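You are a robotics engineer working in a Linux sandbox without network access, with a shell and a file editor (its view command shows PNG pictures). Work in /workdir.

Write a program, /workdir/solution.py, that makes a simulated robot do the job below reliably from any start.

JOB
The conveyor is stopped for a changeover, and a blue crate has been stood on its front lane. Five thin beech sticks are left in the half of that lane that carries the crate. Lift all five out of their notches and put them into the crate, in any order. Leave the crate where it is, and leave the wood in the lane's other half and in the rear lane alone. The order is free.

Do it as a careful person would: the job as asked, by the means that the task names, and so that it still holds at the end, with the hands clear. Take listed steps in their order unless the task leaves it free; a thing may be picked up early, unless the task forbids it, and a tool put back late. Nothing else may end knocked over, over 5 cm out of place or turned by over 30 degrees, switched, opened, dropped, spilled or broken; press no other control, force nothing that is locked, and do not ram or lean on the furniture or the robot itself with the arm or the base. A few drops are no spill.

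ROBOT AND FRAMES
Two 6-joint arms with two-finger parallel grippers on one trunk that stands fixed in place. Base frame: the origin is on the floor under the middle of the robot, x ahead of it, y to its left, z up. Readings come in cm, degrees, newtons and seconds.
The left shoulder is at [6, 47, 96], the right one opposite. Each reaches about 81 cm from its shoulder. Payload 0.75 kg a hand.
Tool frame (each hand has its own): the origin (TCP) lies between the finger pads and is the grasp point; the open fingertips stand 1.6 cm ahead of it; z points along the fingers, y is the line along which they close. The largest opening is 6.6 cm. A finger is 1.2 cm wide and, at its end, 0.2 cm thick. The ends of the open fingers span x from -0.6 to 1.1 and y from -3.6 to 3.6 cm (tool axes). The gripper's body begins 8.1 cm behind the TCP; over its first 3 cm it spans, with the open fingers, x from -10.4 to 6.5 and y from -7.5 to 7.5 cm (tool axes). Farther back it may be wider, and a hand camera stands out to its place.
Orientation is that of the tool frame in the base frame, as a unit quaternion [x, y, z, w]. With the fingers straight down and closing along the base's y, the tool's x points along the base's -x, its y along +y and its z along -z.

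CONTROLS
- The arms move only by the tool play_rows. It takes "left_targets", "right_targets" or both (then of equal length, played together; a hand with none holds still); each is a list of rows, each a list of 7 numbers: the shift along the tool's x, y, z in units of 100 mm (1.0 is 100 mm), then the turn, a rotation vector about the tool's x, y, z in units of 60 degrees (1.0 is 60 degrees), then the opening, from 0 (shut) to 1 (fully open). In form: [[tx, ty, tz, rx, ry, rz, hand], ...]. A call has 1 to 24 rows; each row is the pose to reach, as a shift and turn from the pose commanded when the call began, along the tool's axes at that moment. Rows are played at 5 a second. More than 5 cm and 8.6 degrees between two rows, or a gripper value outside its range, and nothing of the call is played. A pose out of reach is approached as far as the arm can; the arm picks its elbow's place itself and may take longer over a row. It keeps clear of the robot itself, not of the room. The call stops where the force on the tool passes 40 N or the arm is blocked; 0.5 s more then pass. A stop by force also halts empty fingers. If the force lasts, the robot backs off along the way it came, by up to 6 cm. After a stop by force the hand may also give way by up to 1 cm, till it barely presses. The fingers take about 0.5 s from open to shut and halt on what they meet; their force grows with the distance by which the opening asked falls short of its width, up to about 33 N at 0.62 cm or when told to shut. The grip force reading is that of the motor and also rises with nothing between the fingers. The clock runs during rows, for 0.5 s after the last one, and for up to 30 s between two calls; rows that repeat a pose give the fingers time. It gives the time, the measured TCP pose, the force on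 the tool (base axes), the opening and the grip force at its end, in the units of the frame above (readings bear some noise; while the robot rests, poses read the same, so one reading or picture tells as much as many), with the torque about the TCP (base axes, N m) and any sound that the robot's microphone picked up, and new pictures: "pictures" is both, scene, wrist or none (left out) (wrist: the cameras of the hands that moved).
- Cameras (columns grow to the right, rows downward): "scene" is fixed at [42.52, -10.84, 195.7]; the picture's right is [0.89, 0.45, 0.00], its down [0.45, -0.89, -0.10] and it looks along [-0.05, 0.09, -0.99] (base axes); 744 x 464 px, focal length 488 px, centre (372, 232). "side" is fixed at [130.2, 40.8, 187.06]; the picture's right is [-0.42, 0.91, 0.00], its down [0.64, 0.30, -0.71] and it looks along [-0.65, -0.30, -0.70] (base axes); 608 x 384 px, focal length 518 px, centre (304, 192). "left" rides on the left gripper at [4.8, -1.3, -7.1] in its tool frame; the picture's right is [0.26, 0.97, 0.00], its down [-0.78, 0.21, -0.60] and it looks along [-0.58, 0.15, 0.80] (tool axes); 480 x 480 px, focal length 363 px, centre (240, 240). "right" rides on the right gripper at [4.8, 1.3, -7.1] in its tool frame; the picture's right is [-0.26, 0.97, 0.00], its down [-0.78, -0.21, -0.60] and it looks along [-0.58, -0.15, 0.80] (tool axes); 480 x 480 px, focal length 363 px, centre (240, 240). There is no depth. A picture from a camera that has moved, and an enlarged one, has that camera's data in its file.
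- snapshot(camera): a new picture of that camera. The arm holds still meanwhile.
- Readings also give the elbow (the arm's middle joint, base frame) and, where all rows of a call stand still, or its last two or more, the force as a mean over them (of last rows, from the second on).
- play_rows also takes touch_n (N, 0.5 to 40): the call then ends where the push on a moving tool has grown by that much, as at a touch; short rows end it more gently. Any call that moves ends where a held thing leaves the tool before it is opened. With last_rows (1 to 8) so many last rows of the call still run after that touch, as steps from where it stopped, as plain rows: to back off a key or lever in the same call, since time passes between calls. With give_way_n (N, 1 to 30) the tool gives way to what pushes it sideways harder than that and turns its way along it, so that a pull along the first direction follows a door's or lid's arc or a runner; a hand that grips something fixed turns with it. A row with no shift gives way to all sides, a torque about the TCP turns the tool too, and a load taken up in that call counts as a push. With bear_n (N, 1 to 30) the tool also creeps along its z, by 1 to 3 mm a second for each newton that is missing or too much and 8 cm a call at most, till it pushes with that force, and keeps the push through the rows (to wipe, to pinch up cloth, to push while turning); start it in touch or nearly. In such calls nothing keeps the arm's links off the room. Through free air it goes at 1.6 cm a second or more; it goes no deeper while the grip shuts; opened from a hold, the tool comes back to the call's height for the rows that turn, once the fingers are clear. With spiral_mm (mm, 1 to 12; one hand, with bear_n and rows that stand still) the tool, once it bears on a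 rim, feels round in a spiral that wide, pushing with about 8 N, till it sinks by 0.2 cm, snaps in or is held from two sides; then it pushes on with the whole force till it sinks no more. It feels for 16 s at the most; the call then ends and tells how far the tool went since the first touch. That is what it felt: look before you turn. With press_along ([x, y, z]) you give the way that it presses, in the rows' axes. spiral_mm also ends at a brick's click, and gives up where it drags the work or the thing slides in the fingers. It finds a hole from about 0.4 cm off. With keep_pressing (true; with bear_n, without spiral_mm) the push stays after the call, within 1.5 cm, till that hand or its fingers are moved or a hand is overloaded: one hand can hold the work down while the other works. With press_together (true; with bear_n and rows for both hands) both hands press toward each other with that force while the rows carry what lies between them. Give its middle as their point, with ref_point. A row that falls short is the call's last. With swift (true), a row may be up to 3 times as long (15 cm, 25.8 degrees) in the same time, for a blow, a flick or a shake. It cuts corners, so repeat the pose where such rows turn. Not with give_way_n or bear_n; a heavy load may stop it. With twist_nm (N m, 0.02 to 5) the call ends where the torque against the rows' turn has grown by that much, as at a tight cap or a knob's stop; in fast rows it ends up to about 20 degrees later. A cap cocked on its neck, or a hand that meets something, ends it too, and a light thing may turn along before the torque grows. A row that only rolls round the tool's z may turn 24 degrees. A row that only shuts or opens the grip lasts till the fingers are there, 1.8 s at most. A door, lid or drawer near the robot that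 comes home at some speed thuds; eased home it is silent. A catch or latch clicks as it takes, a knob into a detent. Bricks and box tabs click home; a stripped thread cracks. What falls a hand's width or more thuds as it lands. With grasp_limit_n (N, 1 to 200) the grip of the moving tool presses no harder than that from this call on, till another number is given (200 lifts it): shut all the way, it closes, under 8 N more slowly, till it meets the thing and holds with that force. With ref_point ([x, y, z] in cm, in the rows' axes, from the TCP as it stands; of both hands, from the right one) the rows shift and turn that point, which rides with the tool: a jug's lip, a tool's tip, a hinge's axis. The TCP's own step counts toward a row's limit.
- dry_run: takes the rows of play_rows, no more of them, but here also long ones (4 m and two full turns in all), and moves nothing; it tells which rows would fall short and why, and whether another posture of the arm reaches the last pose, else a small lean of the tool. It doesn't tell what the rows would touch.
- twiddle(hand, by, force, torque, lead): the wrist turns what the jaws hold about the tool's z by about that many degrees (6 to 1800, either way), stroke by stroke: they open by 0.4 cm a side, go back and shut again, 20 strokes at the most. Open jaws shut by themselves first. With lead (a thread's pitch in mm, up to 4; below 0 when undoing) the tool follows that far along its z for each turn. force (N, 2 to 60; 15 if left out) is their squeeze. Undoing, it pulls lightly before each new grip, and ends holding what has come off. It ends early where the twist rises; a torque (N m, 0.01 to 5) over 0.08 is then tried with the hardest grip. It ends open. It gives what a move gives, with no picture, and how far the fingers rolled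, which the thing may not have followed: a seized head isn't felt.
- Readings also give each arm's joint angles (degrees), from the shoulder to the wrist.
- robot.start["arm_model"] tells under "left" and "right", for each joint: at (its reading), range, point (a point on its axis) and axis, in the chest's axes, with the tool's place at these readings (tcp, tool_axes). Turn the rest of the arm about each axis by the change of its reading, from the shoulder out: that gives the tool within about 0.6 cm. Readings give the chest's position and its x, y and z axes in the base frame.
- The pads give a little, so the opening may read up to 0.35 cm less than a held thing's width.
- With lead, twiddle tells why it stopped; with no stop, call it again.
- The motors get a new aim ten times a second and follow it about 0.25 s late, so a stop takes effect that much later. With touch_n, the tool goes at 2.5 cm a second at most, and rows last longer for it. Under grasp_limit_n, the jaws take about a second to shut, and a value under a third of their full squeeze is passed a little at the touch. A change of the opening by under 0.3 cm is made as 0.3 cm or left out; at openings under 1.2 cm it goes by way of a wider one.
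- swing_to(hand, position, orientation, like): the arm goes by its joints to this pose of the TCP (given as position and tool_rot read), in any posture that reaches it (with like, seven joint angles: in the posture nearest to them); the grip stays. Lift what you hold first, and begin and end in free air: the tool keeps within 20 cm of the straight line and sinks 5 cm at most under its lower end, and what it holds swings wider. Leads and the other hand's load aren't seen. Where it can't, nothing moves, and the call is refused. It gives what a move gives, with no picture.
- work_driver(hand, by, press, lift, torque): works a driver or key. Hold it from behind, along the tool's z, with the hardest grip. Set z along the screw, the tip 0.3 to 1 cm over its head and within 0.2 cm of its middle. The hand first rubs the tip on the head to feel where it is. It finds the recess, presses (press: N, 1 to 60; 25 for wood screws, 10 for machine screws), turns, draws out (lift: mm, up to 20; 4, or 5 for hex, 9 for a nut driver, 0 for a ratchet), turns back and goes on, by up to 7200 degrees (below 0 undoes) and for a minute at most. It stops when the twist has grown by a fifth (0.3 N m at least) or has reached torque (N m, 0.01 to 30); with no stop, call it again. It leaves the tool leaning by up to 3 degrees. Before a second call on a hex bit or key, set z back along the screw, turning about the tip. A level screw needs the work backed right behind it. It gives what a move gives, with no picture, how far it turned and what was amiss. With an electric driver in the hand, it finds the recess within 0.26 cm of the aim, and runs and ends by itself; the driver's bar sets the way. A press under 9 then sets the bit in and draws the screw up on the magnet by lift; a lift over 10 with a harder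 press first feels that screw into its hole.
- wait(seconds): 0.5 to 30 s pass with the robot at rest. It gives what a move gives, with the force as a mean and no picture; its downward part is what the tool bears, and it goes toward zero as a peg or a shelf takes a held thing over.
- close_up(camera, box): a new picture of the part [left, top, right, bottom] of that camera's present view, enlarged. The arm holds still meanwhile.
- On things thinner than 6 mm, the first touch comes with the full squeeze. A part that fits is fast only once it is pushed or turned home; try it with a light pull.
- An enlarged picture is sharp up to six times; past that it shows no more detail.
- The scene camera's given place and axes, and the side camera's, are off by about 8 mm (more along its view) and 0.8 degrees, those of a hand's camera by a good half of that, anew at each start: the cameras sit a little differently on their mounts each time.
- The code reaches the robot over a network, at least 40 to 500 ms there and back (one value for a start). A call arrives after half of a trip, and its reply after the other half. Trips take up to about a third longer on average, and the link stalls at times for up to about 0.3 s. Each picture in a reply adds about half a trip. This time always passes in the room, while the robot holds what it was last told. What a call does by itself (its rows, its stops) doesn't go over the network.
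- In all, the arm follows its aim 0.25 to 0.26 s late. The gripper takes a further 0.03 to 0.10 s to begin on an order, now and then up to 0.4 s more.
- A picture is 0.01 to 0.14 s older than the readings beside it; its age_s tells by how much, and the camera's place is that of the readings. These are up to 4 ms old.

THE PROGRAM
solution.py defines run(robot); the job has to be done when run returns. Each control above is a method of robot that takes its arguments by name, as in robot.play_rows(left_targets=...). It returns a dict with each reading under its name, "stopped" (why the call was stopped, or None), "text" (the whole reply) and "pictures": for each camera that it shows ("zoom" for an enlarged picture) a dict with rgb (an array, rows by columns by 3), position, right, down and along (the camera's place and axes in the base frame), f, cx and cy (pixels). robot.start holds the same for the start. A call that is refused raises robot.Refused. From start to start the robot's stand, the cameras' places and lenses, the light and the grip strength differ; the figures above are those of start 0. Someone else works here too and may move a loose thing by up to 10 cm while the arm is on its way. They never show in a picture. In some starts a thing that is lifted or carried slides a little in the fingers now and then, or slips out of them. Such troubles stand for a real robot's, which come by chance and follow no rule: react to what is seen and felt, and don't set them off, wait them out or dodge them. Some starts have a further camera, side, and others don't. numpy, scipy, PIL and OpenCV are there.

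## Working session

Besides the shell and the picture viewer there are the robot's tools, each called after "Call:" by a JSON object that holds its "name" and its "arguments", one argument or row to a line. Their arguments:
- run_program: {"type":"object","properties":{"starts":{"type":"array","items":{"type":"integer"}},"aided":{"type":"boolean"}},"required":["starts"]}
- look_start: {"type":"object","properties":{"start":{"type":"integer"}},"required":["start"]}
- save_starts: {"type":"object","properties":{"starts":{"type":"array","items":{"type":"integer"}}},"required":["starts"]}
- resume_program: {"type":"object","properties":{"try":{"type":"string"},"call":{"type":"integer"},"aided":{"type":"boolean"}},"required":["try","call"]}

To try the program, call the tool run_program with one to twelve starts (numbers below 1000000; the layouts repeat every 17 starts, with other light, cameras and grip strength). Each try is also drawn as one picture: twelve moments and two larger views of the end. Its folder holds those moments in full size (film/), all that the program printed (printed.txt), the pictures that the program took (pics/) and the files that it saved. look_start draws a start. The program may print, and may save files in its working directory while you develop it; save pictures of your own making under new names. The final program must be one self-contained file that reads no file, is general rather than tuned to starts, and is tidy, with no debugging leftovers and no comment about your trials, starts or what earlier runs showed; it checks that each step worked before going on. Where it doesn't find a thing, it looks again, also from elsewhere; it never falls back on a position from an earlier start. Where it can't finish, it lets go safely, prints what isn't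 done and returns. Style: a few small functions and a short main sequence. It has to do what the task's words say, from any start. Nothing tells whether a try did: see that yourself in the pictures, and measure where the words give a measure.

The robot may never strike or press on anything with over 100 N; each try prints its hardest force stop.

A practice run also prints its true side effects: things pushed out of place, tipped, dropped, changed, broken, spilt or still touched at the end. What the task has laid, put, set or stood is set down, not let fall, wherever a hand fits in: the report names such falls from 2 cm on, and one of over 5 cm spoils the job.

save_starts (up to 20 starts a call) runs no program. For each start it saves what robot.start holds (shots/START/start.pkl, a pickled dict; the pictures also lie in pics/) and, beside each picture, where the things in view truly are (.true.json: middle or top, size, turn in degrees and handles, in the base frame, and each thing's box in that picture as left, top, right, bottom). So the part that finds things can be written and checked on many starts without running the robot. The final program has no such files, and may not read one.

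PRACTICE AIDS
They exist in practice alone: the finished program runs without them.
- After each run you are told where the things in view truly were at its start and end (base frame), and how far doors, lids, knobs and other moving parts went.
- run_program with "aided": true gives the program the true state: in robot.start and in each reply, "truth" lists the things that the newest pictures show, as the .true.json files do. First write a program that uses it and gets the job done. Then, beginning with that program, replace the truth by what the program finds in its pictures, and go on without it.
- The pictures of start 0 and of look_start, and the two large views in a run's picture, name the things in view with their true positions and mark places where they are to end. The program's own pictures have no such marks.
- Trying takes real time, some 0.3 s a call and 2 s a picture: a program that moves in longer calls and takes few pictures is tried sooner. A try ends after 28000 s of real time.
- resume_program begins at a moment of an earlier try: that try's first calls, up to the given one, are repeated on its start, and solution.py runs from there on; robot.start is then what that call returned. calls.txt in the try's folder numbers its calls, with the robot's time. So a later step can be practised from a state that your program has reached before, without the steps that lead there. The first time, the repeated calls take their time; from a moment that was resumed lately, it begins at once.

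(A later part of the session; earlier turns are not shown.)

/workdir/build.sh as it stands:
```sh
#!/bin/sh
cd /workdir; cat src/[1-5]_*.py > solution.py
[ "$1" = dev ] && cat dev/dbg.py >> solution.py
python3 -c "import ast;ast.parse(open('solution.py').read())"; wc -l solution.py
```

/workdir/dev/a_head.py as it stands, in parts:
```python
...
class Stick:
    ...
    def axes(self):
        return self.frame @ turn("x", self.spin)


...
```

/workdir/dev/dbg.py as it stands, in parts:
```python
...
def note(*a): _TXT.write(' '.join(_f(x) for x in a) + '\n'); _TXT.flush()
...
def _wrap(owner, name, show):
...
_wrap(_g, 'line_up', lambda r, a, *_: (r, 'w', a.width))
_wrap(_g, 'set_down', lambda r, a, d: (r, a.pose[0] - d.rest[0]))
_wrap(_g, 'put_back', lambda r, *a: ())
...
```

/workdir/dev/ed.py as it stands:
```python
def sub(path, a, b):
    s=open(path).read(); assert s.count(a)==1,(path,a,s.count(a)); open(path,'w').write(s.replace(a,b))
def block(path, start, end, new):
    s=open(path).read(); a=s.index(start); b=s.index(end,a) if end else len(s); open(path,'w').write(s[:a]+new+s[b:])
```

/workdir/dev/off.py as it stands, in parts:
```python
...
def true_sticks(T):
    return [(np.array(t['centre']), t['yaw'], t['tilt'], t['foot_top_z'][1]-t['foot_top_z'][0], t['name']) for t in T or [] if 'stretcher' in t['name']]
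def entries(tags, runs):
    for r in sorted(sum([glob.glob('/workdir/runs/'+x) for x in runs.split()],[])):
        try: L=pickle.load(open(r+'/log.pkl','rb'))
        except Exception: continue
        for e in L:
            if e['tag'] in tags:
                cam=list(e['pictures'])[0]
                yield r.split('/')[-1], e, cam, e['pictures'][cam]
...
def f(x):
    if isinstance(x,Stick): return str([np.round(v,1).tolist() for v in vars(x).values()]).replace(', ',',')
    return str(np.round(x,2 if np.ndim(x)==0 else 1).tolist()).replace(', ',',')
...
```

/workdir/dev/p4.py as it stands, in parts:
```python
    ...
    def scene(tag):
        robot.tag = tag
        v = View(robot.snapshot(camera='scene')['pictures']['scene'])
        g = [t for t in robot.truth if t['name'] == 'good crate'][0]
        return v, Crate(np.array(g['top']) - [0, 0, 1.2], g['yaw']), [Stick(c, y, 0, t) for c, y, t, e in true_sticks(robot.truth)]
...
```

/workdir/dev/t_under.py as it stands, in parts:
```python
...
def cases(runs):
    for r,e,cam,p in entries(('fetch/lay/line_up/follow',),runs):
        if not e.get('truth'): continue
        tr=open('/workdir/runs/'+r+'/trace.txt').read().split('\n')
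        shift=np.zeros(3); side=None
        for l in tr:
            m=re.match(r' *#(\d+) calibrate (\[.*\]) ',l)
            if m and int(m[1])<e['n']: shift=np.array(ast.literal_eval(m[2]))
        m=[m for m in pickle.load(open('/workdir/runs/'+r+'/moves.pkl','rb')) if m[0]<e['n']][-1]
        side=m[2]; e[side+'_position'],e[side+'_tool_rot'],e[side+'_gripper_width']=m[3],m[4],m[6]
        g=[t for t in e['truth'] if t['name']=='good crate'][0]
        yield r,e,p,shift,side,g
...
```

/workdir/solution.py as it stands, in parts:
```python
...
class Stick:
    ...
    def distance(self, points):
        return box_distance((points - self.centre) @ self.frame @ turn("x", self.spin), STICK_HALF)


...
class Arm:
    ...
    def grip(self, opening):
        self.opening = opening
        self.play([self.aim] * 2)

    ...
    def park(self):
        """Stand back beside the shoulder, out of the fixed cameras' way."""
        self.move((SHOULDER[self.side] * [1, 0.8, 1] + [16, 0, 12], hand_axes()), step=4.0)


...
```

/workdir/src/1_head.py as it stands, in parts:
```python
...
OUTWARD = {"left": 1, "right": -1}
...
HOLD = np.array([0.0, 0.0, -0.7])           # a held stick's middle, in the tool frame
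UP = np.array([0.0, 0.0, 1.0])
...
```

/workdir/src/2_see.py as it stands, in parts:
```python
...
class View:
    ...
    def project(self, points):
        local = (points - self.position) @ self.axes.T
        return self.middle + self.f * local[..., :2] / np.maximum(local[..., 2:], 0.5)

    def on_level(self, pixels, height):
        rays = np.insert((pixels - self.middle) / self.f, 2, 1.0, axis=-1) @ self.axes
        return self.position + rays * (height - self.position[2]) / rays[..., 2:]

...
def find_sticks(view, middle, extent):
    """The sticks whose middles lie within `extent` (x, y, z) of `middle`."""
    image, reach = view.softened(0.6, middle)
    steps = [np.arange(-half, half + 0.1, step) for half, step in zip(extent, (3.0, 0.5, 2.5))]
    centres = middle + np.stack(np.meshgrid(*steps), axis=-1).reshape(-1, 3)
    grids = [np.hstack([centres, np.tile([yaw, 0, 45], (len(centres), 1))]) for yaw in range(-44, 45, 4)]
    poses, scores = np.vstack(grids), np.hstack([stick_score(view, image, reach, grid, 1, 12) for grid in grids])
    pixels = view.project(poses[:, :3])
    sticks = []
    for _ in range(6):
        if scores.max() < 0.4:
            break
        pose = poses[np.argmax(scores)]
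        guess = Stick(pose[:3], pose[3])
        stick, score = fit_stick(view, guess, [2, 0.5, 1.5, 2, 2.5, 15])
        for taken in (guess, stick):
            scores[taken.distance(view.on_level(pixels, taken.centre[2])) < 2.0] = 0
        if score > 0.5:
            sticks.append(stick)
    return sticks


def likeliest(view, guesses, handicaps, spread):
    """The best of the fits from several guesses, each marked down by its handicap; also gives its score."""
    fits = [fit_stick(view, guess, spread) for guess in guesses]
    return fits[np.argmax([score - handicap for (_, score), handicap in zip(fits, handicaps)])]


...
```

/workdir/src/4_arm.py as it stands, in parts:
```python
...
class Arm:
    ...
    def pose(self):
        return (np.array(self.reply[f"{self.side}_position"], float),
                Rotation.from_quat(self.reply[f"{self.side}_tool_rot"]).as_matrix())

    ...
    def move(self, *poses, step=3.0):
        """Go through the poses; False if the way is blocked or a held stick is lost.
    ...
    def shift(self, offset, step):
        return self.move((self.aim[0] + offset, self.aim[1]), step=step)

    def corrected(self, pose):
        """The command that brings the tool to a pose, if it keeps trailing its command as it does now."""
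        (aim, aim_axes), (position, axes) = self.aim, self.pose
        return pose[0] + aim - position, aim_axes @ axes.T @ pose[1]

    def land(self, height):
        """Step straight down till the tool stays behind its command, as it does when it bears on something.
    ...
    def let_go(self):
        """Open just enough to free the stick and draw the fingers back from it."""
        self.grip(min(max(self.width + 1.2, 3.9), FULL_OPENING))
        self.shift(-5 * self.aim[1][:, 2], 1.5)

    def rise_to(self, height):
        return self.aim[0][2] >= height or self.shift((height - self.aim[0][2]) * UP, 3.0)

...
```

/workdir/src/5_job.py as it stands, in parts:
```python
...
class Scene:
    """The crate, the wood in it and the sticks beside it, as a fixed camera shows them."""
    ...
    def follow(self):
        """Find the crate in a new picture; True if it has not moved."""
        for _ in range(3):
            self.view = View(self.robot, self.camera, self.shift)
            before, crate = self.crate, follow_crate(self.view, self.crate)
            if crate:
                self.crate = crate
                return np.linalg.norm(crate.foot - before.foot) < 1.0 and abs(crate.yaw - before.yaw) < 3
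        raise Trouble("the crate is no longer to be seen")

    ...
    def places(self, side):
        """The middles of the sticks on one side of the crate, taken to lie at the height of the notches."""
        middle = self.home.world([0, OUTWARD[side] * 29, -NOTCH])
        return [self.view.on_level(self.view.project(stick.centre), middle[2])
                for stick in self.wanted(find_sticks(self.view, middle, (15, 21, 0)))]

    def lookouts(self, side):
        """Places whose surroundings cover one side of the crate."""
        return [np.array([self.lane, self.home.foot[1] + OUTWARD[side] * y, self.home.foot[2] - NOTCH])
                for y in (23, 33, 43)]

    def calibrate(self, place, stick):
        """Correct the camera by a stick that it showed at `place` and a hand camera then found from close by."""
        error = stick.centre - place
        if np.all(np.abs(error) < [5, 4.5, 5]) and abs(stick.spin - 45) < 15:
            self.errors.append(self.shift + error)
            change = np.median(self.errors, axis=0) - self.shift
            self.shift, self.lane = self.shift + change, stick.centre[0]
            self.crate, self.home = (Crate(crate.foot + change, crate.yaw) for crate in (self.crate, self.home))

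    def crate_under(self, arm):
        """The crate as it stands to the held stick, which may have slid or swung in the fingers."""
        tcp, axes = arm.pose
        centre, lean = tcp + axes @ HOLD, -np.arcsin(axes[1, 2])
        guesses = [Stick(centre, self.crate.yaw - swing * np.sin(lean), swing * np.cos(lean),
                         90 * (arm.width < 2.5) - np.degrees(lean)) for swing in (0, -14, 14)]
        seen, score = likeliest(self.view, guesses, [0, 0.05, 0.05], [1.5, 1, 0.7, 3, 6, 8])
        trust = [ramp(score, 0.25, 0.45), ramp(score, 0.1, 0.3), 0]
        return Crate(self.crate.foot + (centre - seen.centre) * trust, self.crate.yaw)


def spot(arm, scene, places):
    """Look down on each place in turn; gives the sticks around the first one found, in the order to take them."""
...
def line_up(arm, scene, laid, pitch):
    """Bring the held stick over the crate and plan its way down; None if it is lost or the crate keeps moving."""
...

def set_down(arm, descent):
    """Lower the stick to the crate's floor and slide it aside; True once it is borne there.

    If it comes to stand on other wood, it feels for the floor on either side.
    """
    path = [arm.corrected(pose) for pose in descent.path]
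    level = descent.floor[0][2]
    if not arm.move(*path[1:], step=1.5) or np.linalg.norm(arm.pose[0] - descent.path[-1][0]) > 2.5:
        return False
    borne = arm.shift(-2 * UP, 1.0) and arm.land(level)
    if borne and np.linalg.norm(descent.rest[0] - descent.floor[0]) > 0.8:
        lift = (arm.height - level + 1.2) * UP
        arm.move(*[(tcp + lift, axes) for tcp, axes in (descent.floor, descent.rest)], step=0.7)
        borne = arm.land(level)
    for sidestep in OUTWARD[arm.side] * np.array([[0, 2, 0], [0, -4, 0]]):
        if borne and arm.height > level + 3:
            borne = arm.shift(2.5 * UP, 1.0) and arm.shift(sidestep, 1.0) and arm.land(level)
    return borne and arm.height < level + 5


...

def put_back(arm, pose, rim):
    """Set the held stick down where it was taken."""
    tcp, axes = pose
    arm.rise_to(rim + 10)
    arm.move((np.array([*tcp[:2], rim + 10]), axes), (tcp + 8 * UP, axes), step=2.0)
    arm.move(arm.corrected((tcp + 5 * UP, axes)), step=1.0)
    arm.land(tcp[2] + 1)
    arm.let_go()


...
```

```bash
cd /workdir/dev && cat > t_swing.py <<'EOF'
from off import *
rows=[]
for r,e,cam,p in entries(('fetch/lay/line_up/follow',),sys.argv[1]):
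    M=[m for m in pickle.load(open('/workdir/runs/'+r+'/moves.pkl','rb')) if m[0]<e['n']]
    t=max(true_sticks(e['truth']),key=lambda t:t[0][2])
    if t[0][2]<90: continue
    k=max(i for i,m in enumerate(M) if m[1].endswith('pick'))
    pre,g,l1,l2,last=M[k-1],M[k],M[k+1],M[k+2],M[-1]
    A=lambda m:Rotation.from_quat(m[4]).as_matrix()
    lean=-np.arcsin(A(last)[1,2]); 
    tilt=np.radians(t[2]); thick=3.2*abs(np.sin(tilt))+1.9*abs(np.cos(tilt))
    slope=np.degrees(np.arcsin(max(t[3]-thick,0)/28))
    glean=-np.degrees(np.arcsin(A(g)[1,2]))
    rot=lambda a,b:Rotation.from_matrix(A(b)@A(a).T).as_rotvec(degrees=True)
    rows.append((slope,r[9:],e['n'],g[2][0],'lean%.0f/%.0f'%(glean,np.degrees(lean)),'slope %.0f yaw %.0f'%(slope,t[1]),'w',g[6],last[6],'close',f(np.subtract(g[3],pre[3])),'lift',f(np.subtract(l1[3],g[3])),f(rot(g,l1)),'F',f(np.array(l1[5]))))
rows.sort(key=lambda r:-r[0])
for r in rows[:14]+rows[-8:]: print(*r[1:])
print(np.percentile([r[0] for r in rows],[25,50,75,90]))
EOF
python3 t_swing.py '012_* 013_*'
```

```text
12 230 r lean19/-25 slope 31 yaw 23 w 1.5 1.71 close [0.3,-0.8,0.1] lift [-0.3,0.4,3.2] [-0.1,1.4,0.9] F [15.4,4.1,-11.5]
20 180 r lean18/-27 slope 16 yaw 9 w 1.84 1.84 close [0.2,-0.2,0.0] lift [-0.3,-0.2,3.0] [-0.9,1.6,0.0] F [6.9,4.1,-10.5]
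14 72 l lean21/21 slope 12 yaw -5 w 1.83 1.83 close [0.1,-0.3,0.0] lift [-0.2,0.3,3.1] [0.7,1.5,0.0] F [14.7,-1.5,-9.8]
45 109 l lean18/27 slope 12 yaw 4 w 1.8 1.82 close [0.0,-0.4,0.0] lift [-0.1,0.7,2.8] [0.8,1.1,0.1] F [23.2,-7.5,-13.0]
101 181 r lean13/-31 slope 10 yaw -7 w 1.8 1.83 close [0.3,-0.5,-0.0] lift [-0.2,0.0,3.1] [0.2,0.8,-0.1] F [20.0,9.2,-12.8]
4 21 l lean16/27 slope 9 yaw 5 w 1.82 1.82 close [0.1,-0.3,0.1] lift [-0.0,0.6,3.4] [0.8,1.0,0.1] F [16.3,-2.2,-14.2]
103 119 l lean15/21 slope 9 yaw 6 w 1.83 1.83 close [0.1,-0.3,0.1] lift [0.0,0.7,2.9] [0.9,1.0,-0.1] F [18.4,-7.4,-12.3]
103 70 l lean13/21 slope 8 yaw 6 w 1.8 1.8 close [0.1,-0.3,0.1] lift [-0.2,0.4,3.1] [0.7,1.2,0.0] F [15.4,-4.7,-12.4]
16 175 r lean15/-29 slope 8 yaw -5 w 1.74 1.68 close [0.2,-0.1,-0.1] lift [-0.1,-0.2,3.1] [-0.3,0.8,-0.2] F [20.4,9.2,-12.4]
9 231 r lean20/-20 slope 8 yaw -3 w 1.48 1.66 close [0.3,-0.5,-0.0] lift [-0.3,0.2,3.4] [0.1,1.4,-0.2] F [12.7,5.0,-11.6]
20 21 l lean24/19 slope 7 yaw -1 w 1.86 1.84 close [0.2,-0.4,0.1] lift [-0.1,0.4,3.4] [0.6,0.8,-0.1] F [15.8,-1.5,-13.2]
10 176 r lean10/-22 slope 6 yaw -5 w 1.67 1.67 close [0.1,-0.2,-0.1] lift [-0.2,-0.2,3.1] [-0.3,1.1,-0.4] F [17.2,4.5,-12.5]
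8 118 l lean22/18 slope 6 yaw 6 w 1.83 1.83 close [0.1,-0.9,0.3] lift [-0.1,1.1,2.7] [1.2,0.9,0.0] F [18.2,-4.3,-11.6]
3 21 l lean24/20 slope 4 yaw -1 w 1.82 1.82 close [0.1,-0.1,-0.0] lift [-0.1,0.1,3.5] [0.4,1.1,0.0] F [14.6,-0.3,-12.2]
12 21 l lean16/23 slope 0 yaw -1 w 1.85 1.85 close [0.1,-0.5,0.1] lift [-0.2,0.4,3.1] [0.5,1.6,0.1] F [14.1,-3.3,-14.1]
101 121 l lean23/24 slope 0 yaw 3 w 1.83 1.83 close [0.2,0.0,0.0] lift [-0.3,0.1,3.0] [0.7,1.6,-0.4] F [16.0,-4.5,-11.0]
45 215 r lean21/-29 slope 0 yaw -2 w 1.84 1.84 close [0.3,-0.5,0.1] lift [-0.4,0.2,2.8] [-0.2,1.4,-0.2] F [19.3,4.3,-11.7]
5 70 l lean24/19 slope 0 yaw 0 w 1.75 1.75 close [0.0,-0.1,-0.1] lift [-0.2,0.0,3.2] [0.2,1.2,-0.1] F [15.0,-3.1,-12.2]
3 71 l lean24/12 slope 0 yaw -2 w 1.82 1.82 close [0.2,-0.2,0.0] lift [-0.3,0.0,3.2] [0.5,1.4,-0.0] F [13.1,-3.9,-12.7]
101 21 l lean23/24 slope 0 yaw 3 w 1.86 1.83 close [0.2,-0.5,0.1] lift [-0.3,0.3,3.1] [0.4,1.3,0.0] F [16.1,-1.3,-11.2]
101 229 r lean22/-26 slope 0 yaw 1 w 1.68 1.68 close [0.4,-0.4,0.0] lift [-0.6,-0.1,3.0] [-0.3,1.6,0.3] F [15.4,5.9,-12.5]
103 226 r lean22/-17 slope 0 yaw -3 w 1.83 1.83 close [0.3,-0.5,0.1] lift [-0.5,0.1,2.9] [0.2,1.4,-0.1] F [17.3,3.7,-11.9]
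[0.51514292 1.39640765 3.25135265 7.6337025 ]
```

```bash
cd /workdir && python3 - <<'EOF'
import sys; sys.path.insert(0,'dev')
from ed import *
sub('src/5_job.py',"for swing in (0, -14, 14)]\n        seen, score = likeliest(self.view, guesses, [0, 0.05, 0.05], [1.5, 1, 0.7, 3, 6, 8])",
 "for swing in swings]\n        seen, score = likeliest(self.view, guesses, np.abs(swings) / 300, [1.5, 1, 0.7, 3, 6, 8])")
sub('src/5_job.py',"        centre, lean = tcp + axes @ HOLD, -np.arcsin(axes[1, 2])\n","        centre, lean, swings = tcp + axes @ HOLD, -np.arcsin(axes[1, 2]), (0, -15, 15, -32, 32)\n")
sub('src/5_job.py',"np.linalg.norm(crate.foot - before.foot) < 1.0 and abs(crate.yaw - before.yaw) < 3","np.linalg.norm(crate.foot - before.foot) < 1.5 and abs(crate.yaw - before.yaw) < 4")
block('src/5_job.py','def set_down(','def put_back(','''def descend(arm, scene, descent):
    """Follow the way into the crate; False if the hand is held up or the crate is moved meanwhile."""
    *upper, last = [arm.corrected(pose) for pose in descent.path[1:]]
    return (arm.move(*upper, step=1.5) and scene.follow() and arm.move(last, step=1.5)
            and np.linalg.norm(arm.pose[0] - descent.path[-1][0]) < 2.5)


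def set_down(arm, descent):
    """Lower the stick to the crate's floor and slide it aside; True once it is borne there.

    If it comes to stand on other wood, it feels for the floor on either side.
    """
    level = descent.floor[0][2]
    borne = arm.shift(-2 * UP, 1.0) and arm.land(level)
    if borne and np.linalg.norm(descent.rest[0] - descent.floor[0]) > 0.8:
        lift = (arm.height - level + 1.2) * UP
        arm.move(*[(tcp + lift, axes) for tcp, axes in (descent.floor, descent.rest)], step=0.7)
        borne = arm.land(level)
    for sidestep in OUTWARD[arm.side] * np.array([[0, 2, 0], [0, -4, 0]]):
        if borne and arm.height > level + 3:
            borne = arm.shift(2.5 * UP, 1.0) and arm.shift(sidestep, 1.0) and arm.land(level)
    return borne and arm.height < level + 5


def lay(arm, scene, laid, pitch):
    """Carry the gripped stick into the crate and let go of it there; True if it was set down."""
    if not (arm.shift(5 * UP, 1.0) and arm.rise_to(scene.crate.rim + CARRY)):
        return False
    for _ in range(3):
        descent = line_up(arm, scene, laid, pitch) if arm.holding else None
        if descent:
            borne = descend(arm, scene, descent) and set_down(arm, descent)
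            if borne:
                arm.let_go()
            arm.move(*[pose for pose in descent.path[::-1] if pose[0][2] > arm.height])
            if borne:
                return True
    return False


''')
sub('src/5_job.py',"""    arm.rise_to(rim + 10)
    arm.move((np.array([*tcp[:2], rim + 10]), axes)""","""    arm.rise_to(rim + CARRY)
    arm.move((np.array([*tcp[:2], rim + CARRY]), axes)""")
sub('src/1_head.py',"UP = np","CARRY = 13.0                                # a stick is carried this high above the crate's rim\nUP = np")
sub('dev/dbg.py',"_wrap(_g, 'set_down',","_wrap(_g, 'descend', lambda r, a, s, d: (r, a.pose[0] - d.path[-1][0]) if not r else None)\n_wrap(_g, 'set_down',")
EOF
./build.sh dev; cat dev/t_crate.py | head -30; ls shots/3 shots/3/pics
```

```text
826 solution.py
import time,pickle,json,sys
exec(open('dev/a_head.py').read()+open('dev/b_see.py').read())
for run in ['004_start0','005_start1','005_start2','005_start3','005_start11']:
    log=pickle.load(open(f'runs/{run}/log.pkl','rb')); first=None; out=[]
    for tag,r in log:
        if tag!='scene': continue
        v=View(r['pictures']['scene']); T=[t for t in r['truth'] if t['name']=='good crate'][0]
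        t0=time.time(); c=find_crate(v) if first is None else follow_crate(v,first); dt=time.time()-t0
        if first is None: first=c
        if c is None: out.append('None'); continue
        e=c.foot-np.array(T['top'])+[0,0,1.2]; first=c
        out.append('%.1f,%.1f,%.1f,%.0f'%(*e,c.yaw-T['yaw']))
        w=wood_in_crate(v,c)
    lab,n=ndimage.label(w)
    print(run,' '.join(out[:9]),'%.1fs'%dt)
    print('   ',[(FLOOR_STRIPS[s][0].item(),FLOOR_STRIPS[s][-1].item()) for s, in ndimage.find_objects(lab)], sorted((round(t['centre'][1]-T['top'][1],1),t['tilt']) for t in r['truth'] if 'stretcher' in t['name']))
shots/3:
pics
start.pkl

shots/3/pics:
000_left.json
000_left.png
000_left.true.json
000_right.json
000_right.png
000_right.true.json
000_scene.json
000_scene.png
000_scene.true.json
000_side.json
000_side.png
000_side.true.json
```

Call:
{"name": "save_starts", "arguments": {
  "starts": [200,201,202,203,204,205,206,207,208,209,210,211,212,213,214,215,216,217,218,219]
}}

```text
shots/200: start.pkl, pics/000_scene.true.json, pics/000_right.true.json, pics/000_left.true.json, pics/000_side.true.json
shots/201: start.pkl, pics/000_scene.true.json, pics/000_right.true.json, pics/000_left.true.json, pics/000_side.true.json
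shots/202: start.pkl, pics/000_scene.true.json, pics/000_right.true.json, pics/000_left.true.json, pics/000_side.true.json
shots/203: start.pkl, pics/000_scene.true.json, pics/000_right.true.json, pics/000_left.true.json, pics/000_side.true.json
shots/204: start.pkl, pics/000_scene.true.json, pics/000_right.true.json, pics/000_left.true.json, pics/000_side.true.json
shots/205: start.pkl, pics/000_scene.true.json, pics/000_right.true.json, pics/000_left.true.json, pics/000_side.true.json
shots/206: start.pkl, pics/000_scene.true.json, pics/000_right.true.json, pics/000_left.true.json, pics/000_side.true.json
shots/207: start.pkl, pics/000_scene.true.json, pics/000_right.true.json, pics/000_left.true.json, pics/000_side.true.json
shots/208: start.pkl, pics/000_scene.true.json, pics/000_right.true.json, pics/000_left.true.json, pics/000_side.true.json
shots/209: start.pkl, pics/000_scene.true.json, pics/000_right.true.json, pics/000_left.true.json, pics/000_side.true.json
shots/210: start.pkl, pics/000_scene.true.json, pics/000_right.true.json, pics/000_left.true.json, pics/000_side.true.json
shots/211: start.pkl, pics/000_scene.true.json, pics/000_right.true.json, pics/000_left.true.json, pics/000_side.true.json
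shots/212: start.pkl, pics/000_scene.true.json, pics/000_right.true.json, pics/000_left.true.json, pics/000_side.true.json
shots/213: start.pkl, pics/000_scene.true.json, pics/000_right.true.json, pics/000_left.true.json, pics/000_side.true.json
shots/214: start.pkl, pics/000_scene.true.json, pics/000_right.true.json, pics/000_left.true.json, pics/000_side.true.json
shots/215: start.pkl, pics/000_scene.true.json, pics/000_right.true.json, pics/000_left.true.json, pics/000_side.true.json
shots/216: start.pkl, pics/000_scene.true.json, pics/000_right.true.json, pics/000_left.true.json, pics/000_side.true.json
shots/217: start.pkl, pics/000_scene.true.json, pics/000_right.true.json, pics/000_left.true.json, pics/000_side.true.json
shots/218: start.pkl, pics/000_scene.true.json, pics/000_right.true.json, pics/000_left.true.json, pics/000_side.true.json
shots/219: start.pkl, pics/000_scene.true.json, pics/000_right.true.json, pics/000_left.true.json, pics/000_side.true.json
```

Call:
{"name": "save_starts", "arguments": {
  "starts": [220,221,222,223,224,225,226,227,228,229,230,231,232,233,234,235,236,237,238,239]
}}

```text
shots/220: start.pkl, pics/000_scene.true.json, pics/000_right.true.json, pics/000_left.true.json, pics/000_side.true.json
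shots/221: start.pkl, pics/000_scene.true.json, pics/000_right.true.json, pics/000_left.true.json, pics/000_side.true.json
shots/222: start.pkl, pics/000_scene.true.json, pics/000_right.true.json, pics/000_left.true.json, pics/000_side.true.json
shots/223: start.pkl, pics/000_scene.true.json, pics/000_right.true.json, pics/000_left.true.json, pics/000_side.true.json
shots/224: start.pkl, pics/000_scene.true.json, pics/000_right.true.json, pics/000_left.true.json, pics/000_side.true.json
shots/225: start.pkl, pics/000_scene.true.json, pics/000_right.true.json, pics/000_left.true.json, pics/000_side.true.json
shots/226: start.pkl, pics/000_scene.true.json, pics/000_right.true.json, pics/000_left.true.json, pics/000_side.true.json
shots/227: start.pkl, pics/000_scene.true.json, pics/000_right.true.json, pics/000_left.true.json, pics/000_side.true.json
shots/228: start.pkl, pics/000_scene.true.json, pics/000_right.true.json, pics/000_left.true.json, pics/000_side.true.json
shots/229: start.pkl, pics/000_scene.true.json, pics/000_right.true.json, pics/000_left.true.json, pics/000_side.true.json
shots/230: start.pkl, pics/000_scene.true.json, pics/000_right.true.json, pics/000_left.true.json, pics/000_side.true.json
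shots/231: start.pkl, pics/000_scene.true.json, pics/000_right.true.json, pics/000_left.true.json, pics/000_side.true.json
shots/232: start.pkl, pics/000_scene.true.json, pics/000_right.true.json, pics/000_left.true.json, pics/000_side.true.json
shots/233: start.pkl, pics/000_scene.true.json, pics/000_right.true.json, pics/000_left.true.json, pics/000_side.true.json
shots/234: start.pkl, pics/000_scene.true.json, pics/000_right.true.json, pics/000_left.true.json, pics/000_side.true.json
shots/235: start.pkl, pics/000_scene.true.json, pics/000_right.true.json, pics/000_left.true.json, pics/000_side.true.json
shots/236: start.pkl, pics/000_scene.true.json, pics/000_right.true.json, pics/000_left.true.json, pics/000_side.true.json
shots/237: start.pkl, pics/000_scene.true.json, pics/000_right.true.json, pics/000_left.true.json, pics/000_side.true.json
shots/238: start.pkl, pics/000_scene.true.json, pics/000_right.true.json, pics/000_left.true.json, pics/000_side.true.json
shots/239: start.pkl, pics/000_scene.true.json, pics/000_right.true.json, pics/000_left.true.json, pics/000_side.true.json
```

Call:
{"name": "save_starts", "arguments": {
  "starts": [240,241,242,243,244,245,246,247,248,249,250,251,252,253,254,255,256,257,258,259]
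}}

```text
shots/240: start.pkl, pics/000_scene.true.json, pics/000_right.true.json, pics/000_left.true.json, pics/000_side.true.json
shots/241: start.pkl, pics/000_scene.true.json, pics/000_right.true.json, pics/000_left.true.json, pics/000_side.true.json
shots/242: start.pkl, pics/000_scene.true.json, pics/000_right.true.json, pics/000_left.true.json, pics/000_side.true.json
shots/243: start.pkl, pics/000_scene.true.json, pics/000_right.true.json, pics/000_left.true.json, pics/000_side.true.json
shots/244: start.pkl, pics/000_scene.true.json, pics/000_right.true.json, pics/000_left.true.json, pics/000_side.true.json
shots/245: start.pkl, pics/000_scene.true.json, pics/000_right.true.json, pics/000_left.true.json, pics/000_side.true.json
shots/246: start.pkl, pics/000_scene.true.json, pics/000_right.true.json, pics/000_left.true.json, pics/000_side.true.json
shots/247: start.pkl, pics/000_scene.true.json, pics/000_right.true.json, pics/000_left.true.json, pics/000_side.true.json
shots/248: start.pkl, pics/000_scene.true.json, pics/000_right.true.json, pics/000_left.true.json, pics/000_side.true.json
shots/249: start.pkl, pics/000_scene.true.json, pics/000_right.true.json, pics/000_left.true.json, pics/000_side.true.json
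shots/250: start.pkl, pics/000_scene.true.json, pics/000_right.true.json, pics/000_left.true.json, pics/000_side.true.json
shots/251: start.pkl, pics/000_scene.true.json, pics/000_right.true.json, pics/000_left.true.json, pics/000_side.true.json
shots/252: start.pkl, pics/000_scene.true.json, pics/000_right.true.json, pics/000_left.true.json, pics/000_side.true.json
shots/253: start.pkl, pics/000_scene.true.json, pics/000_right.true.json, pics/000_left.true.json, pics/000_side.true.json
shots/254: start.pkl, pics/000_scene.true.json, pics/000_right.true.json, pics/000_left.true.json, pics/000_side.true.json
shots/255: start.pkl, pics/000_scene.true.json, pics/000_right.true.json, pics/000_left.true.json, pics/000_side.true.json
shots/256: start.pkl, pics/000_scene.true.json, pics/000_right.true.json, pics/000_left.true.json, pics/000_side.true.json
shots/257: start.pkl, pics/000_scene.true.json, pics/000_right.true.json, pics/000_left.true.json, pics/000_side.true.json
shots/258: start.pkl, pics/000_scene.true.json, pics/000_right.true.json, pics/000_left.true.json, pics/000_side.true.json
shots/259: start.pkl, pics/000_scene.true.json, pics/000_right.true.json, pics/000_left.true.json, pics/000_side.true.json
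```

```bash
cd /workdir/dev && cat > t_starts.py <<'EOF'
from off import *
import json
for n in range(int(sys.argv[1]),int(sys.argv[2])):
    S=pickle.load(open(f'/workdir/shots/{n}/start.pkl','rb'))
    T=json.load(open(f'/workdir/shots/{n}/pics/000_scene.true.json'))
    T=T if isinstance(T,list) else [v for v in T.values() if isinstance(v,list)][0]
    g=[t for t in T if t['name']=='good crate'][0]; ct=np.array(g['top'])-[0,0,1.2]
    class R:
        start=S
        def snapshot(s,camera): return S
    try: sc=Scene(R())
    except Trouble as e: print(n,'TROUBLE'); continue
    P=[sc.places(s) for s in ('left','right')]
    print(n,sc.camera[:2],f(ct[:2]),'err',f(sc.crate.foot-ct),'%.1f'%sc.crate.yaw,[[round(p[1]-sc.crate.foot[1]) for p in Q] for Q in P],'x',[round(p[0]-sc.crate.foot[0]) for Q in P for p in Q], 'W' if sc.wood.any() else '')
EOF
(python3 t_starts.py 200 230 > /tmp/a.txt & python3 t_starts.py 230 260 > /tmp/b.txt; wait); cat /tmp/a.txt /tmp/b.txt | tr -d ' ' | sed 's/err/ /; s/sc/ /'
```

```text
200 [47.0,1.5] [-1.9,-1.6,-0.5]0.1[[38,31,24],[-31,-38]]x[8,8,8,8,8]
201 [47.0,1.5] [0.4,-2.0,-0.4]-1.6[[37,30,24],[-30,-37]]x[7,7,7,6,6]
202 [47.0,1.5] [-0.6,-0.7,-0.4]0.3[[37,30,24,24],[-30,-37]]x[7,7,-4,7,7,7]
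203 [47.0,1.5] [-2.0,-0.8,0.2]0.7[[37,30,23],[-30,-37]]x[7,7,7,8,8]
204 [42.0,1.5] [0.5,0.2,-0.9]-0.1[[37,30,24],[-30,-37]]x[7,8,8,8,7]
205 [47.0,-3.5] [0.2,2.1,1.0]-0.9[[37,30,24],[-30,-36]]x[7,7,7,6,6]
206 [47.0,1.5] [3.8,-1.8,0.1]0.2[[38,31,24],[-31,-38]]x[6,6,6,6,6]W
207 [42.0,1.5] [1.4,-0.1,-3.8]-0.2[[38,24],[-32,-39]]x[8,8,8,8]
208 [47.0,-3.5] [-3.1,-0.9,0.6]-0.4[[37,30,23],[-31,-37]]x[7,7,7,7,7]
209 [47.0,1.5] [0.4,1.0,1.6]-1.1[[37,30,23],[-30,-37]]x[8,8,8,7,7]
210 [42.0,1.5] [-0.0,-0.6,-0.4]-0.0[[37,30,23],[-30,-37]]x[7,8,7,7,7]
211 [47.0,-3.5] [0.9,0.4,0.1]0.7[[37,31,24],[-30,-37]]x[7,7,7,8,8]
212 [47.0,1.5] [0.9,-1.0,-1.2]0.5[[37,30,24,24],[-30,-37]]x[7,7,-5,7,7,7]
213 [42.0,1.5] [-0.5,-0.8,0.1]0.5[[36,30,23],[-30,-37]]x[7,7,7,8,8]
214 [47.0,-3.5] [1.8,1.1,0.2]0.3[[37,30,24],[-30,-36]]x[6,6,6,7,7]
215 [52.0,-3.5] [1.0,-0.2,-0.1]0.4[[37,31,24],[-30,-37]]x[7,7,7,8,8]
216 [47.0,-3.5] [0.4,0.3,0.6]0.2[[37,30,23],[-30,-37]]x[7,7,7,7,8]
217 [47.0,1.5] [0.2,-0.7,-2.8]0.4[[37,30,24,24],[-31,-38]]x[7,7,-4,7,7,7]
218 [47.0,1.5] [0.5,0.0,0.6]0.5[[37,30,24],[-30,-37]]x[7,7,7,8,8]
219 [47.0,1.5] [-1.0,1.8,1.8]-0.4[[37,30,24],[-30,-37]]x[8,8,8,7,7]
220 [47.0,1.5] [0.3,0.5,-0.3]0.4[[37,30,24],[-30,-37]]x[7,7,7,8,8]
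221 [42.0,1.5] [3.3,0.1,2.8]-0.9[[36,30,23],[-30,-37]]x[7,7,7,7,7]W
222 [47.0,-3.5] [-0.4,1.0,0.5]-0.4[[37,30,23],[-30,-37]]x[7,8,7,7,7]
223 [47.0,1.5] [1.4,1.7,0.2]-0.0[[37,30,24],[-30,-36]]x[6,6,6,7,7]
224 [42.0,1.5] [1.8,-0.6,-0.1]1.1[[37,31,24,24],[-30,-37]]x[7,7,7,-4,8,8]
225 [47.0,-3.5] [1.9,-0.7,3.0]-0.6[[36,30,23],[-30,-37]]x[7,7,7,7,7]
226 [47.0,1.5] [-0.1,1.0,-1.8]-0.5[[37,30,24],[-30,-37]]x[6,6,6,6,6]
227 [42.0,1.5] [1.0,0.3,-2.4]0.4[[37,31,24],[-30,-37]]x[7,7,7,7,7]
228 [47.0,-3.5] [-0.4,-0.2,-1.3]-0.0[[37,31,24],[-30,-37]]x[7,7,7,7,7]
229 [47.0,1.5] [0.9,-2.1,-2.0]0.1[[37,31,24],[-30,-37]]x[7,7,7,8,8]
230 [42.0,1.5] [-0.8,0.6,3.4]0.4[[37,30,24],[-30]]x[7,7,7,7]
231 [47.0,-3.5] [-1.0,-0.8,2.1]-0.6[[36,30,23],[-30,-37]]x[7,7,7,7,7]
232 [52.0,-3.5] [1.3,0.5,-1.8]0.7[[38,31,26],[-31,-38]]x[7,7,7,8,8]
233 [47.0,-3.5] [0.5,-0.2,-0.3]-0.6[[37,31,24],[-31,-37]]x[8,8,8,7,7]
234 [47.0,1.5] [0.8,-1.2,1.3]-0.7[[36,30,23],[-30,-37]]x[7,7,7,6,7]W
235 [47.0,1.5] [-0.0,1.4,2.3]0.4[[37,30,24],[-30,-36]]x[6,6,6,7,8]W
236 [47.0,1.5] [0.8,0.5,-0.7]0.2[[37,31,24],[-30,-37]]x[7,7,7,7,7]
237 [47.0,1.5] [-0.4,0.9,-3.1]-0.7[[37,31,24],[-30,-37]]x[7,7,7,7,7]
238 [42.0,1.5] [0.9,0.9,1.8]0.6[[37,30,24],[-30,-36]]x[7,7,7,7,7]
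239 [47.0,-3.5] [-1.6,-1.2,-2.8]0.2[[38,31,24],[-31,-38]]x[8,8,8,8,8]
240 [47.0,1.5] [-0.3,0.3,-0.7]0.7[[37,30,24],[-30,-37]]x[7,7,7,7,8]
241 [42.0,1.5] [-1.0,-2.3,1.6]-1.4[[37,30,23],[-31,-37]]x[7,7,7,7,7]
242 [47.0,-3.5] [-1.1,-1.3,1.5]0.7[[37,30,23],[-30,-37]]x[7,7,7,7,7]
243 [47.0,1.5] [-1.1,-0.1,0.1]0.1[[37,30,23],[-30,-37]]x[7,8,7,7,7]
244 [42.0,1.5] [1.2,2.0,1.5]-0.1[[37,30,24],[-30,-36]]x[7,7,7,8,8]
245 [47.0,-3.5] [1.0,0.2,0.7]0.1[[37,30,24,24],[-30,-37]]x[7,7,-5,7,7,7]
246 [47.0,1.5] [0.5,-0.3,-0.1]-1.0[[37,31,24],[-30,-37]]x[7,7,7,7,7]
247 [42.0,1.5] [0.3,2.4,-0.8]0.5[[38,31,24],[-30,-37]]x[7,7,7,7,7]
248 [47.0,-3.5] [2.9,-2.3,0.1]0.7[[37,31,24],[-31,-38]]x[6,6,6,7,7]
249 [52.0,-3.5] [2.3,-0.8,-1.5]-0.5[[37,30,23],[-31,-37]]x[8,8,8,7,7]
250 [47.0,-3.5] [0.0,-0.7,-2.5]-0.0[[37,30,23],[-31,-37]]x[7,7,7,7,7]
251 [47.0,1.5] [-0.9,0.8,-4.3]0.6[[38,31,24],[-31,-38]]x[7,8,7,8,8]
252 [47.0,1.5] [-0.7,1.9,0.2]-0.6[[37,30,23],[-30,-37]]x[8,8,7,7,7]
253 [47.0,1.5] [-0.0,-0.6,0.1]-0.0[[37,30,24,24],[-30,-37]]x[7,7,-5,7,7,7]
254 [47.0,1.5] [2.1,0.3,-0.4]0.8[[37,30,24],[-30,-37]]x[7,8,8,8,8]
255 [42.0,1.5] [-0.2,-0.3,0.3]-0.0[[37,30,23],[-30,-30,-37]]x[7,7,7,7,-3,7]
256 [47.0,-3.5] [-0.8,-0.4,0.1]0.4[[37,31,24],[-30,-37]]x[6,7,7,7,7]
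257 [47.0,1.5] [0.1,-1.4,0.8]-0.1[[37,30,23],[-31,-37]]x[8,8,8,7,7]
258 [42.0,1.5] [-0.2,0.8,-0.1]0.4[[37,31,24],[-31,-37]]x[8,8,8,8,9]
259 [47.0,-3.5] [1.7,-1.5,1.8]-0.2[[36,30,23],[-30,-37]]x[7,7,7,6,7]
```

```bash
cd /workdir && python3 - <<'EOF'
import sys; sys.path.insert(0,'dev')
from ed import *
sub('src/5_job.py','''        error = stick.centre - place
        if np.all(np.abs(error) < [5, 4.5, 5]) and abs(stick.spin - 45) < 15:
            self.errors.append(self.shift + error)
''','''        error = stick.centre - place
        if abs(stick.spin - 45) < 15 and abs(stick.slope) < 8:
            self.errors.append(self.shift + error * (np.abs(error) < (4.5 if self.errors else 8)))
''')
sub('src/2_see.py','''        if score > 0.5:
            sticks.append(stick)''','''        middle = view.project(stick.centre)
        if score > 0.5 and all(other.distance(view.on_level(middle, other.centre[2])) > 0.5 for other in sticks):
            sticks.append(stick)''')
sub('src/2_see.py',"        middle = view.project(stick.centre)\n        if score > 0.5 and all(other.distance(view.on_level(middle,","        pixel = view.project(stick.centre)\n        if score > 0.5 and all(other.distance(view.on_level(pixel,")
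EOF
cat > dev/drop.py <<'EOF'
_lay = lay; _S['drops'] = 0; _S['last'] = False
_rng = np.random.default_rng(int(_time.time()))
def lay(arm, scene, laid, pitch):
    _S['scene'] = scene; _S.setdefault('arms', {})[arm.side] = arm
    if _S['drops'] < 4 and not _S['last'] and _rng.random() < 0.8:
        _S['drops'] += 1; _S['last'] = True
        arm.shift(5 * UP, 1.0); arm.shift(_rng.uniform(8, 14) * UP, 3.0); arm.grip(4.5); arm.grip(4.5)
        note('DROP False'); return False
    _S['last'] = False
    return _lay(arm, scene, laid, pitch)
_run2 = run
def run(robot):
    _run2(robot)
    arm = _S['arms']['right']; arm.grip(6.6)
    spot(arm, _S['scene'], _S['scene'].lookouts('right')); arm.park()
EOF
cat > build.sh <<'EOF'
#!/bin/sh
cd /workdir; cat src/[1-5]_*.py > solution.py
[ -n "$1" ] && cat dev/dbg.py >> solution.py
[ -n "$1" ] && [ "$1" != dev ] && cat dev/$1.py >> solution.py
python3 -c "import ast;ast.parse(open('solution.py').read())"; wc -l solution.py
EOF
./build.sh drop
```

```text
842 solution.py
```

Call:
{"name": "run_program", "arguments": {
  "starts": [206,207,215,221,251,248],
  "aided": true
}}

```text
start 206: the program ran to its end; ended at 423 s after 338 calls; force stops 0; side effects: none; picture: runs/017_start206/film.png
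truly, at the start (base frame, cm): thin beech stretcher middle [54.5, 25.1, 72.5], turned 0.0 degrees; good crate top [47.0, 1.5, 75.0], turned 0.0 degrees; thin beech stretcher middle [54.6, 31.8, 72.5], turned 0.0 degrees; thin beech stretcher middle [54.4, 38.6, 72.5], turned 0.0 degrees; stained beech stretcher middle [54.4, -28.8, 72.5], turned 0.0 degrees; thin beech stretcher middle [54.6, -35.6, 72.5], turned 0.0 degrees; blue crate middle [47.0, 1.5, 82.3], turned 0.0 degrees
truly, at the end (base frame, cm): thin beech stretcher middle [45.4, -1.0, 75.9], turned 3.0 degrees; good crate top [46.9, 1.6, 75.0], turned 0.0 degrees; thin beech stretcher middle [47.4, -3.7, 76.6], turned 3.0 degrees; thin beech stretcher middle [46.3, -7.5, 76.6], turned 2.0 degrees; stained beech stretcher middle [46.1, 7.3, 75.9], turned -4.0 degrees; thin beech stretcher middle [45.7, 3.0, 76.6], turned -3.0 degrees; pressure knob middle [32.5, -55.7, 70.5], turned to 1440.0 degrees (shut 0.0, open 1440.0)
truly, parts that move: pressure knob turns from 0 (shut) to 1440 (open) degrees: 1440 at the start, 1440 to 1440 on the way, 1440 at the end; walking beam slides from 0 (shut) to 67 (open) mm: 0 at the start, 0 to 0 on the way, 0 at the end; beam lift slides from 0 (shut) to 61 (open) mm: -0 at the start, -0 to -0 on the way, -0 at the end
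All five sticks are in the crate.

start 207: the program ran to its end; ended at 540 s after 415 calls; force stops 0; side effects: none; picture: runs/017_start207/film.png
truly, at the start (base frame, cm): thin beech stretcher middle [49.5, 25.1, 72.5], turned 0.0 degrees; good crate top [42.0, 1.5, 75.0], turned 0.0 degrees; thin beech stretcher middle [49.6, 31.8, 72.5], turned 0.0 degrees; thin beech stretcher middle [49.4, 38.6, 72.5], turned 0.0 degrees; stained beech stretcher middle [49.4, -28.8, 72.5], turned 0.0 degrees; thin beech stretcher middle [49.6, -35.6, 72.5], turned 0.0 degrees; blue crate middle [42.0, 1.5, 82.3], turned 0.0 degrees
truly, at the end (base frame, cm): thin beech stretcher middle [41.7, 2.1, 75.9], turned -2.0 degrees; good crate top [41.8, 1.3, 75.0], turned 0.0 degrees; thin beech stretcher middle [41.2, -3.7, 75.9], turned -2.0 degrees; thin beech stretcher middle [41.5, -10.0, 75.9], turned -1.0 degrees; stained beech stretcher middle [40.8, 11.4, 76.6], turned 3.0 degrees; thin beech stretcher middle [40.5, 7.4, 76.6], turned 0.0 degrees; pressure knob middle [27.5, -55.7, 70.5], turned to 1440.0 degrees (shut 0.0, open 1440.0)
truly, parts that move: pressure knob turns from 0 (shut) to 1440 (open) degrees: 1440 at the start, 1440 to 1440 on the way, 1440 at the end; walking beam slides from 0 (shut) to 67 (open) mm: 0 at the start, 0 to 0 on the way, 0 at the end; beam lift slides from 0 (shut) to 61 (open) mm: -0 at the start, -0 to -0 on the way, -0 at the end
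All five sticks are in the crate.

start 215: the program ran to its end; ended at 519 s after 350 calls; force stops 1, the hardest at 40 N; side effects: none; picture: runs/017_start215/film.png
truly, at the start (base frame, cm): thin beech stretcher middle [59.5, 20.1, 72.5], turned 0.0 degrees; good crate top [52.0, -3.5, 75.0], turned 0.0 degrees; thin beech stretcher middle [59.6, 26.8, 72.5], turned 0.0 degrees; thin beech stretcher middle [59.5, 33.5, 72.5], turned 0.0 degrees; stained beech stretcher middle [59.4, -33.9, 72.5], turned 0.0 degrees; thin beech stretcher middle [59.5, -40.6, 72.5], turned 0.0 degrees; blue crate middle [52.0, -3.5, 82.3], turned 0.0 degrees
truly, at the end (base frame, cm): thin beech stretcher middle [46.9, -6.2, 76.6], turned -2.0 degrees; good crate top [49.3, -3.0, 75.0], turned -1.0 degrees; thin beech stretcher middle [45.0, -10.8, 76.6], turned -2.0 degrees; thin beech stretcher middle [44.9, -14.0, 75.9], turned -3.0 degrees; stained beech stretcher middle [47.3, 2.1, 75.9], turned -1.0 degrees; thin beech stretcher middle [47.9, -0.8, 76.6], turned 0.0 degrees
truly, parts that move: walking beam slides from 0 (shut) to 67 (open) mm: 0 at the start, 0 to 0 on the way, 0 at the end; beam lift slides from 0 (shut) to 61 (open) mm: -0 at the start, -0 to -0 on the way, -0 at the end; pressure knob turns from 0 (shut) to 1440 (open) degrees: 1440 at the start, 1440 to 1440 on the way, 1440 at the end
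All five sticks are in the crate.

start 221: the program ran to its end; ended at 502 s after 359 calls; force stops 0; side effects: none; picture: runs/017_start221/film.png
truly, at the start (base frame, cm): thin beech stretcher middle [49.5, 25.1, 72.5], turned 0.0 degrees; good crate top [42.0, 1.5, 75.0], turned 0.0 degrees; thin beech stretcher middle [49.6, 31.8, 72.5], turned 0.0 degrees; thin beech stretcher middle [49.5, 38.5, 72.5], turned 0.0 degrees; stained beech stretcher middle [49.4, -28.9, 72.5], turned 0.0 degrees; thin beech stretcher middle [49.6, -35.6, 72.5], turned 0.0 degrees; blue crate middle [42.0, 1.5, 82.3], turned 0.0 degrees
truly, at the end (base frame, cm): thin beech stretcher middle [41.4, -4.2, 75.9], turned 2.0 degrees; good crate top [41.9, 1.1, 75.0], turned 0.0 degrees; thin beech stretcher middle [43.6, -7.4, 75.9], turned 2.0 degrees; thin beech stretcher middle [41.2, -8.9, 77.8], turned 2.0 degrees; stained beech stretcher middle [41.3, 12.2, 76.6], turned 1.0 degrees; thin beech stretcher middle [42.0, 7.5, 76.6], turned 7.0 degrees; pressure knob middle [27.5, -55.7, 70.5], turned to 1440.0 degrees (shut 0.0, open 1440.0)
truly, parts that move: pressure knob turns from 0 (shut) to 1440 (open) degrees: 1440 at the start, 1440 to 1440 on the way, 1440 at the end; walking beam slides from 0 (shut) to 67 (open) mm: 0 at the start, 0 to 0 on the way, 0 at the end; beam lift slides from 0 (shut) to 61 (open) mm: -0 at the start, -0 to -0 on the way, -0 at the end
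Not done: 1 of the five sticks did not get into the crate.

start 251: the program ran to its end; ended at 413 s after 310 calls; force stops 0; side effects: none; picture: runs/017_start251/film.png
truly, at the start (base frame, cm): thin beech stretcher middle [54.5, 25.1, 72.5], turned 0.0 degrees; good crate top [47.0, 1.5, 75.0], turned 0.0 degrees; thin beech stretcher middle [54.6, 31.8, 72.5], turned 0.0 degrees; thin beech stretcher middle [54.4, 38.6, 72.5], turned 0.0 degrees; stained beech stretcher middle [54.4, -28.8, 72.5], turned 0.0 degrees; thin beech stretcher middle [54.6, -35.6, 72.5], turned 0.0 degrees; blue crate middle [47.0, 1.5, 82.3], turned 0.0 degrees
truly, at the end (base frame, cm): thin beech stretcher middle [44.2, -3.2, 76.6], turned 2.0 degrees; good crate top [46.7, 1.8, 75.0], turned 0.0 degrees; thin beech stretcher middle [45.0, -5.8, 76.6], turned 0.0 degrees; thin beech stretcher middle [45.0, -9.1, 76.6], turned -1.0 degrees; stained beech stretcher middle [49.4, 13.7, 76.6], turned -1.0 degrees; thin beech stretcher middle [44.4, 2.6, 76.6], turned -1.0 degrees; pressure knob middle [32.5, -55.7, 70.5], turned to 1440.0 degrees (shut 0.0, open 1440.0)
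truly, parts that move: pressure knob turns from 0 (shut) to 1440 (open) degrees: 1440 at the start, 1440 to 1440 on the way, 1440 at the end; walking beam slides from 0 (shut) to 67 (open) mm: 0 at the start, 0 to 1 on the way, 1 at the end; beam lift slides from 0 (shut) to 61 (open) mm: -0 at the start, -0 to -0 on the way, -0 at the end
All five sticks are in the crate.

start 248: the program crashed; ended at 258 s after 184 calls; force stops 1, the hardest at 40 N; side effects: good crate was pushed out of place; picture: runs/017_start248/film.png
truly, at the start (base frame, cm): thin beech stretcher middle [54.5, 20.1, 72.5], turned 0.0 degrees; good crate top [47.0, -3.5, 75.0], turned 0.0 degrees; thin beech stretcher middle [54.6, 26.8, 72.5], turned 0.0 degrees; thin beech stretcher middle [54.4, 33.6, 72.5], turned 0.0 degrees; stained beech stretcher middle [54.4, -33.8, 72.5], turned 0.0 degrees; thin beech stretcher middle [54.6, -40.6, 72.5], turned 0.0 degrees; blue crate middle [47.0, -3.5, 82.3], turned 0.0 degrees
truly, at the end (base frame, cm): thin beech stretcher middle [53.4, 24.4, 73.8], turned 10.0 degrees; good crate top [46.2, -17.5, 75.0], turned 9.0 degrees; thin beech stretcher middle [45.3, -22.2, 76.6], turned 12.0 degrees; thin beech stretcher middle [45.9, -24.8, 75.9], turned 12.0 degrees; stained beech stretcher middle [54.4, -33.8, 72.5], turned 0.0 degrees; thin beech stretcher middle [54.6, -40.6, 72.5], turned 0.0 degrees; walking beam middle [55.4, 3.4, 66.2], slid to 0.01 (shut 0.0, open 6.7); blue crate middle [46.2, -17.5, 82.3], turned 9.0 degrees
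truly, parts that move: walking beam slides from 0 (shut) to 67 (open) mm: 0 at the start, 0 to 0.1 on the way, 0.1 at the end; beam lift slides from 0 (shut) to 61 (open) mm: -0 at the start, -0 to -0 on the way, -0 at the end
Stopped: the crate is no longer to be seen.
Not done: 3 of the five sticks did not get into the crate.
Traceback (most recent call last):
  File "solution.py", line 841, in run
    arm = _S['arms']['right']; arm.grip(6.6)
          ~~~~~~~~~~^^^^^^^^^
KeyError: 'right'
```

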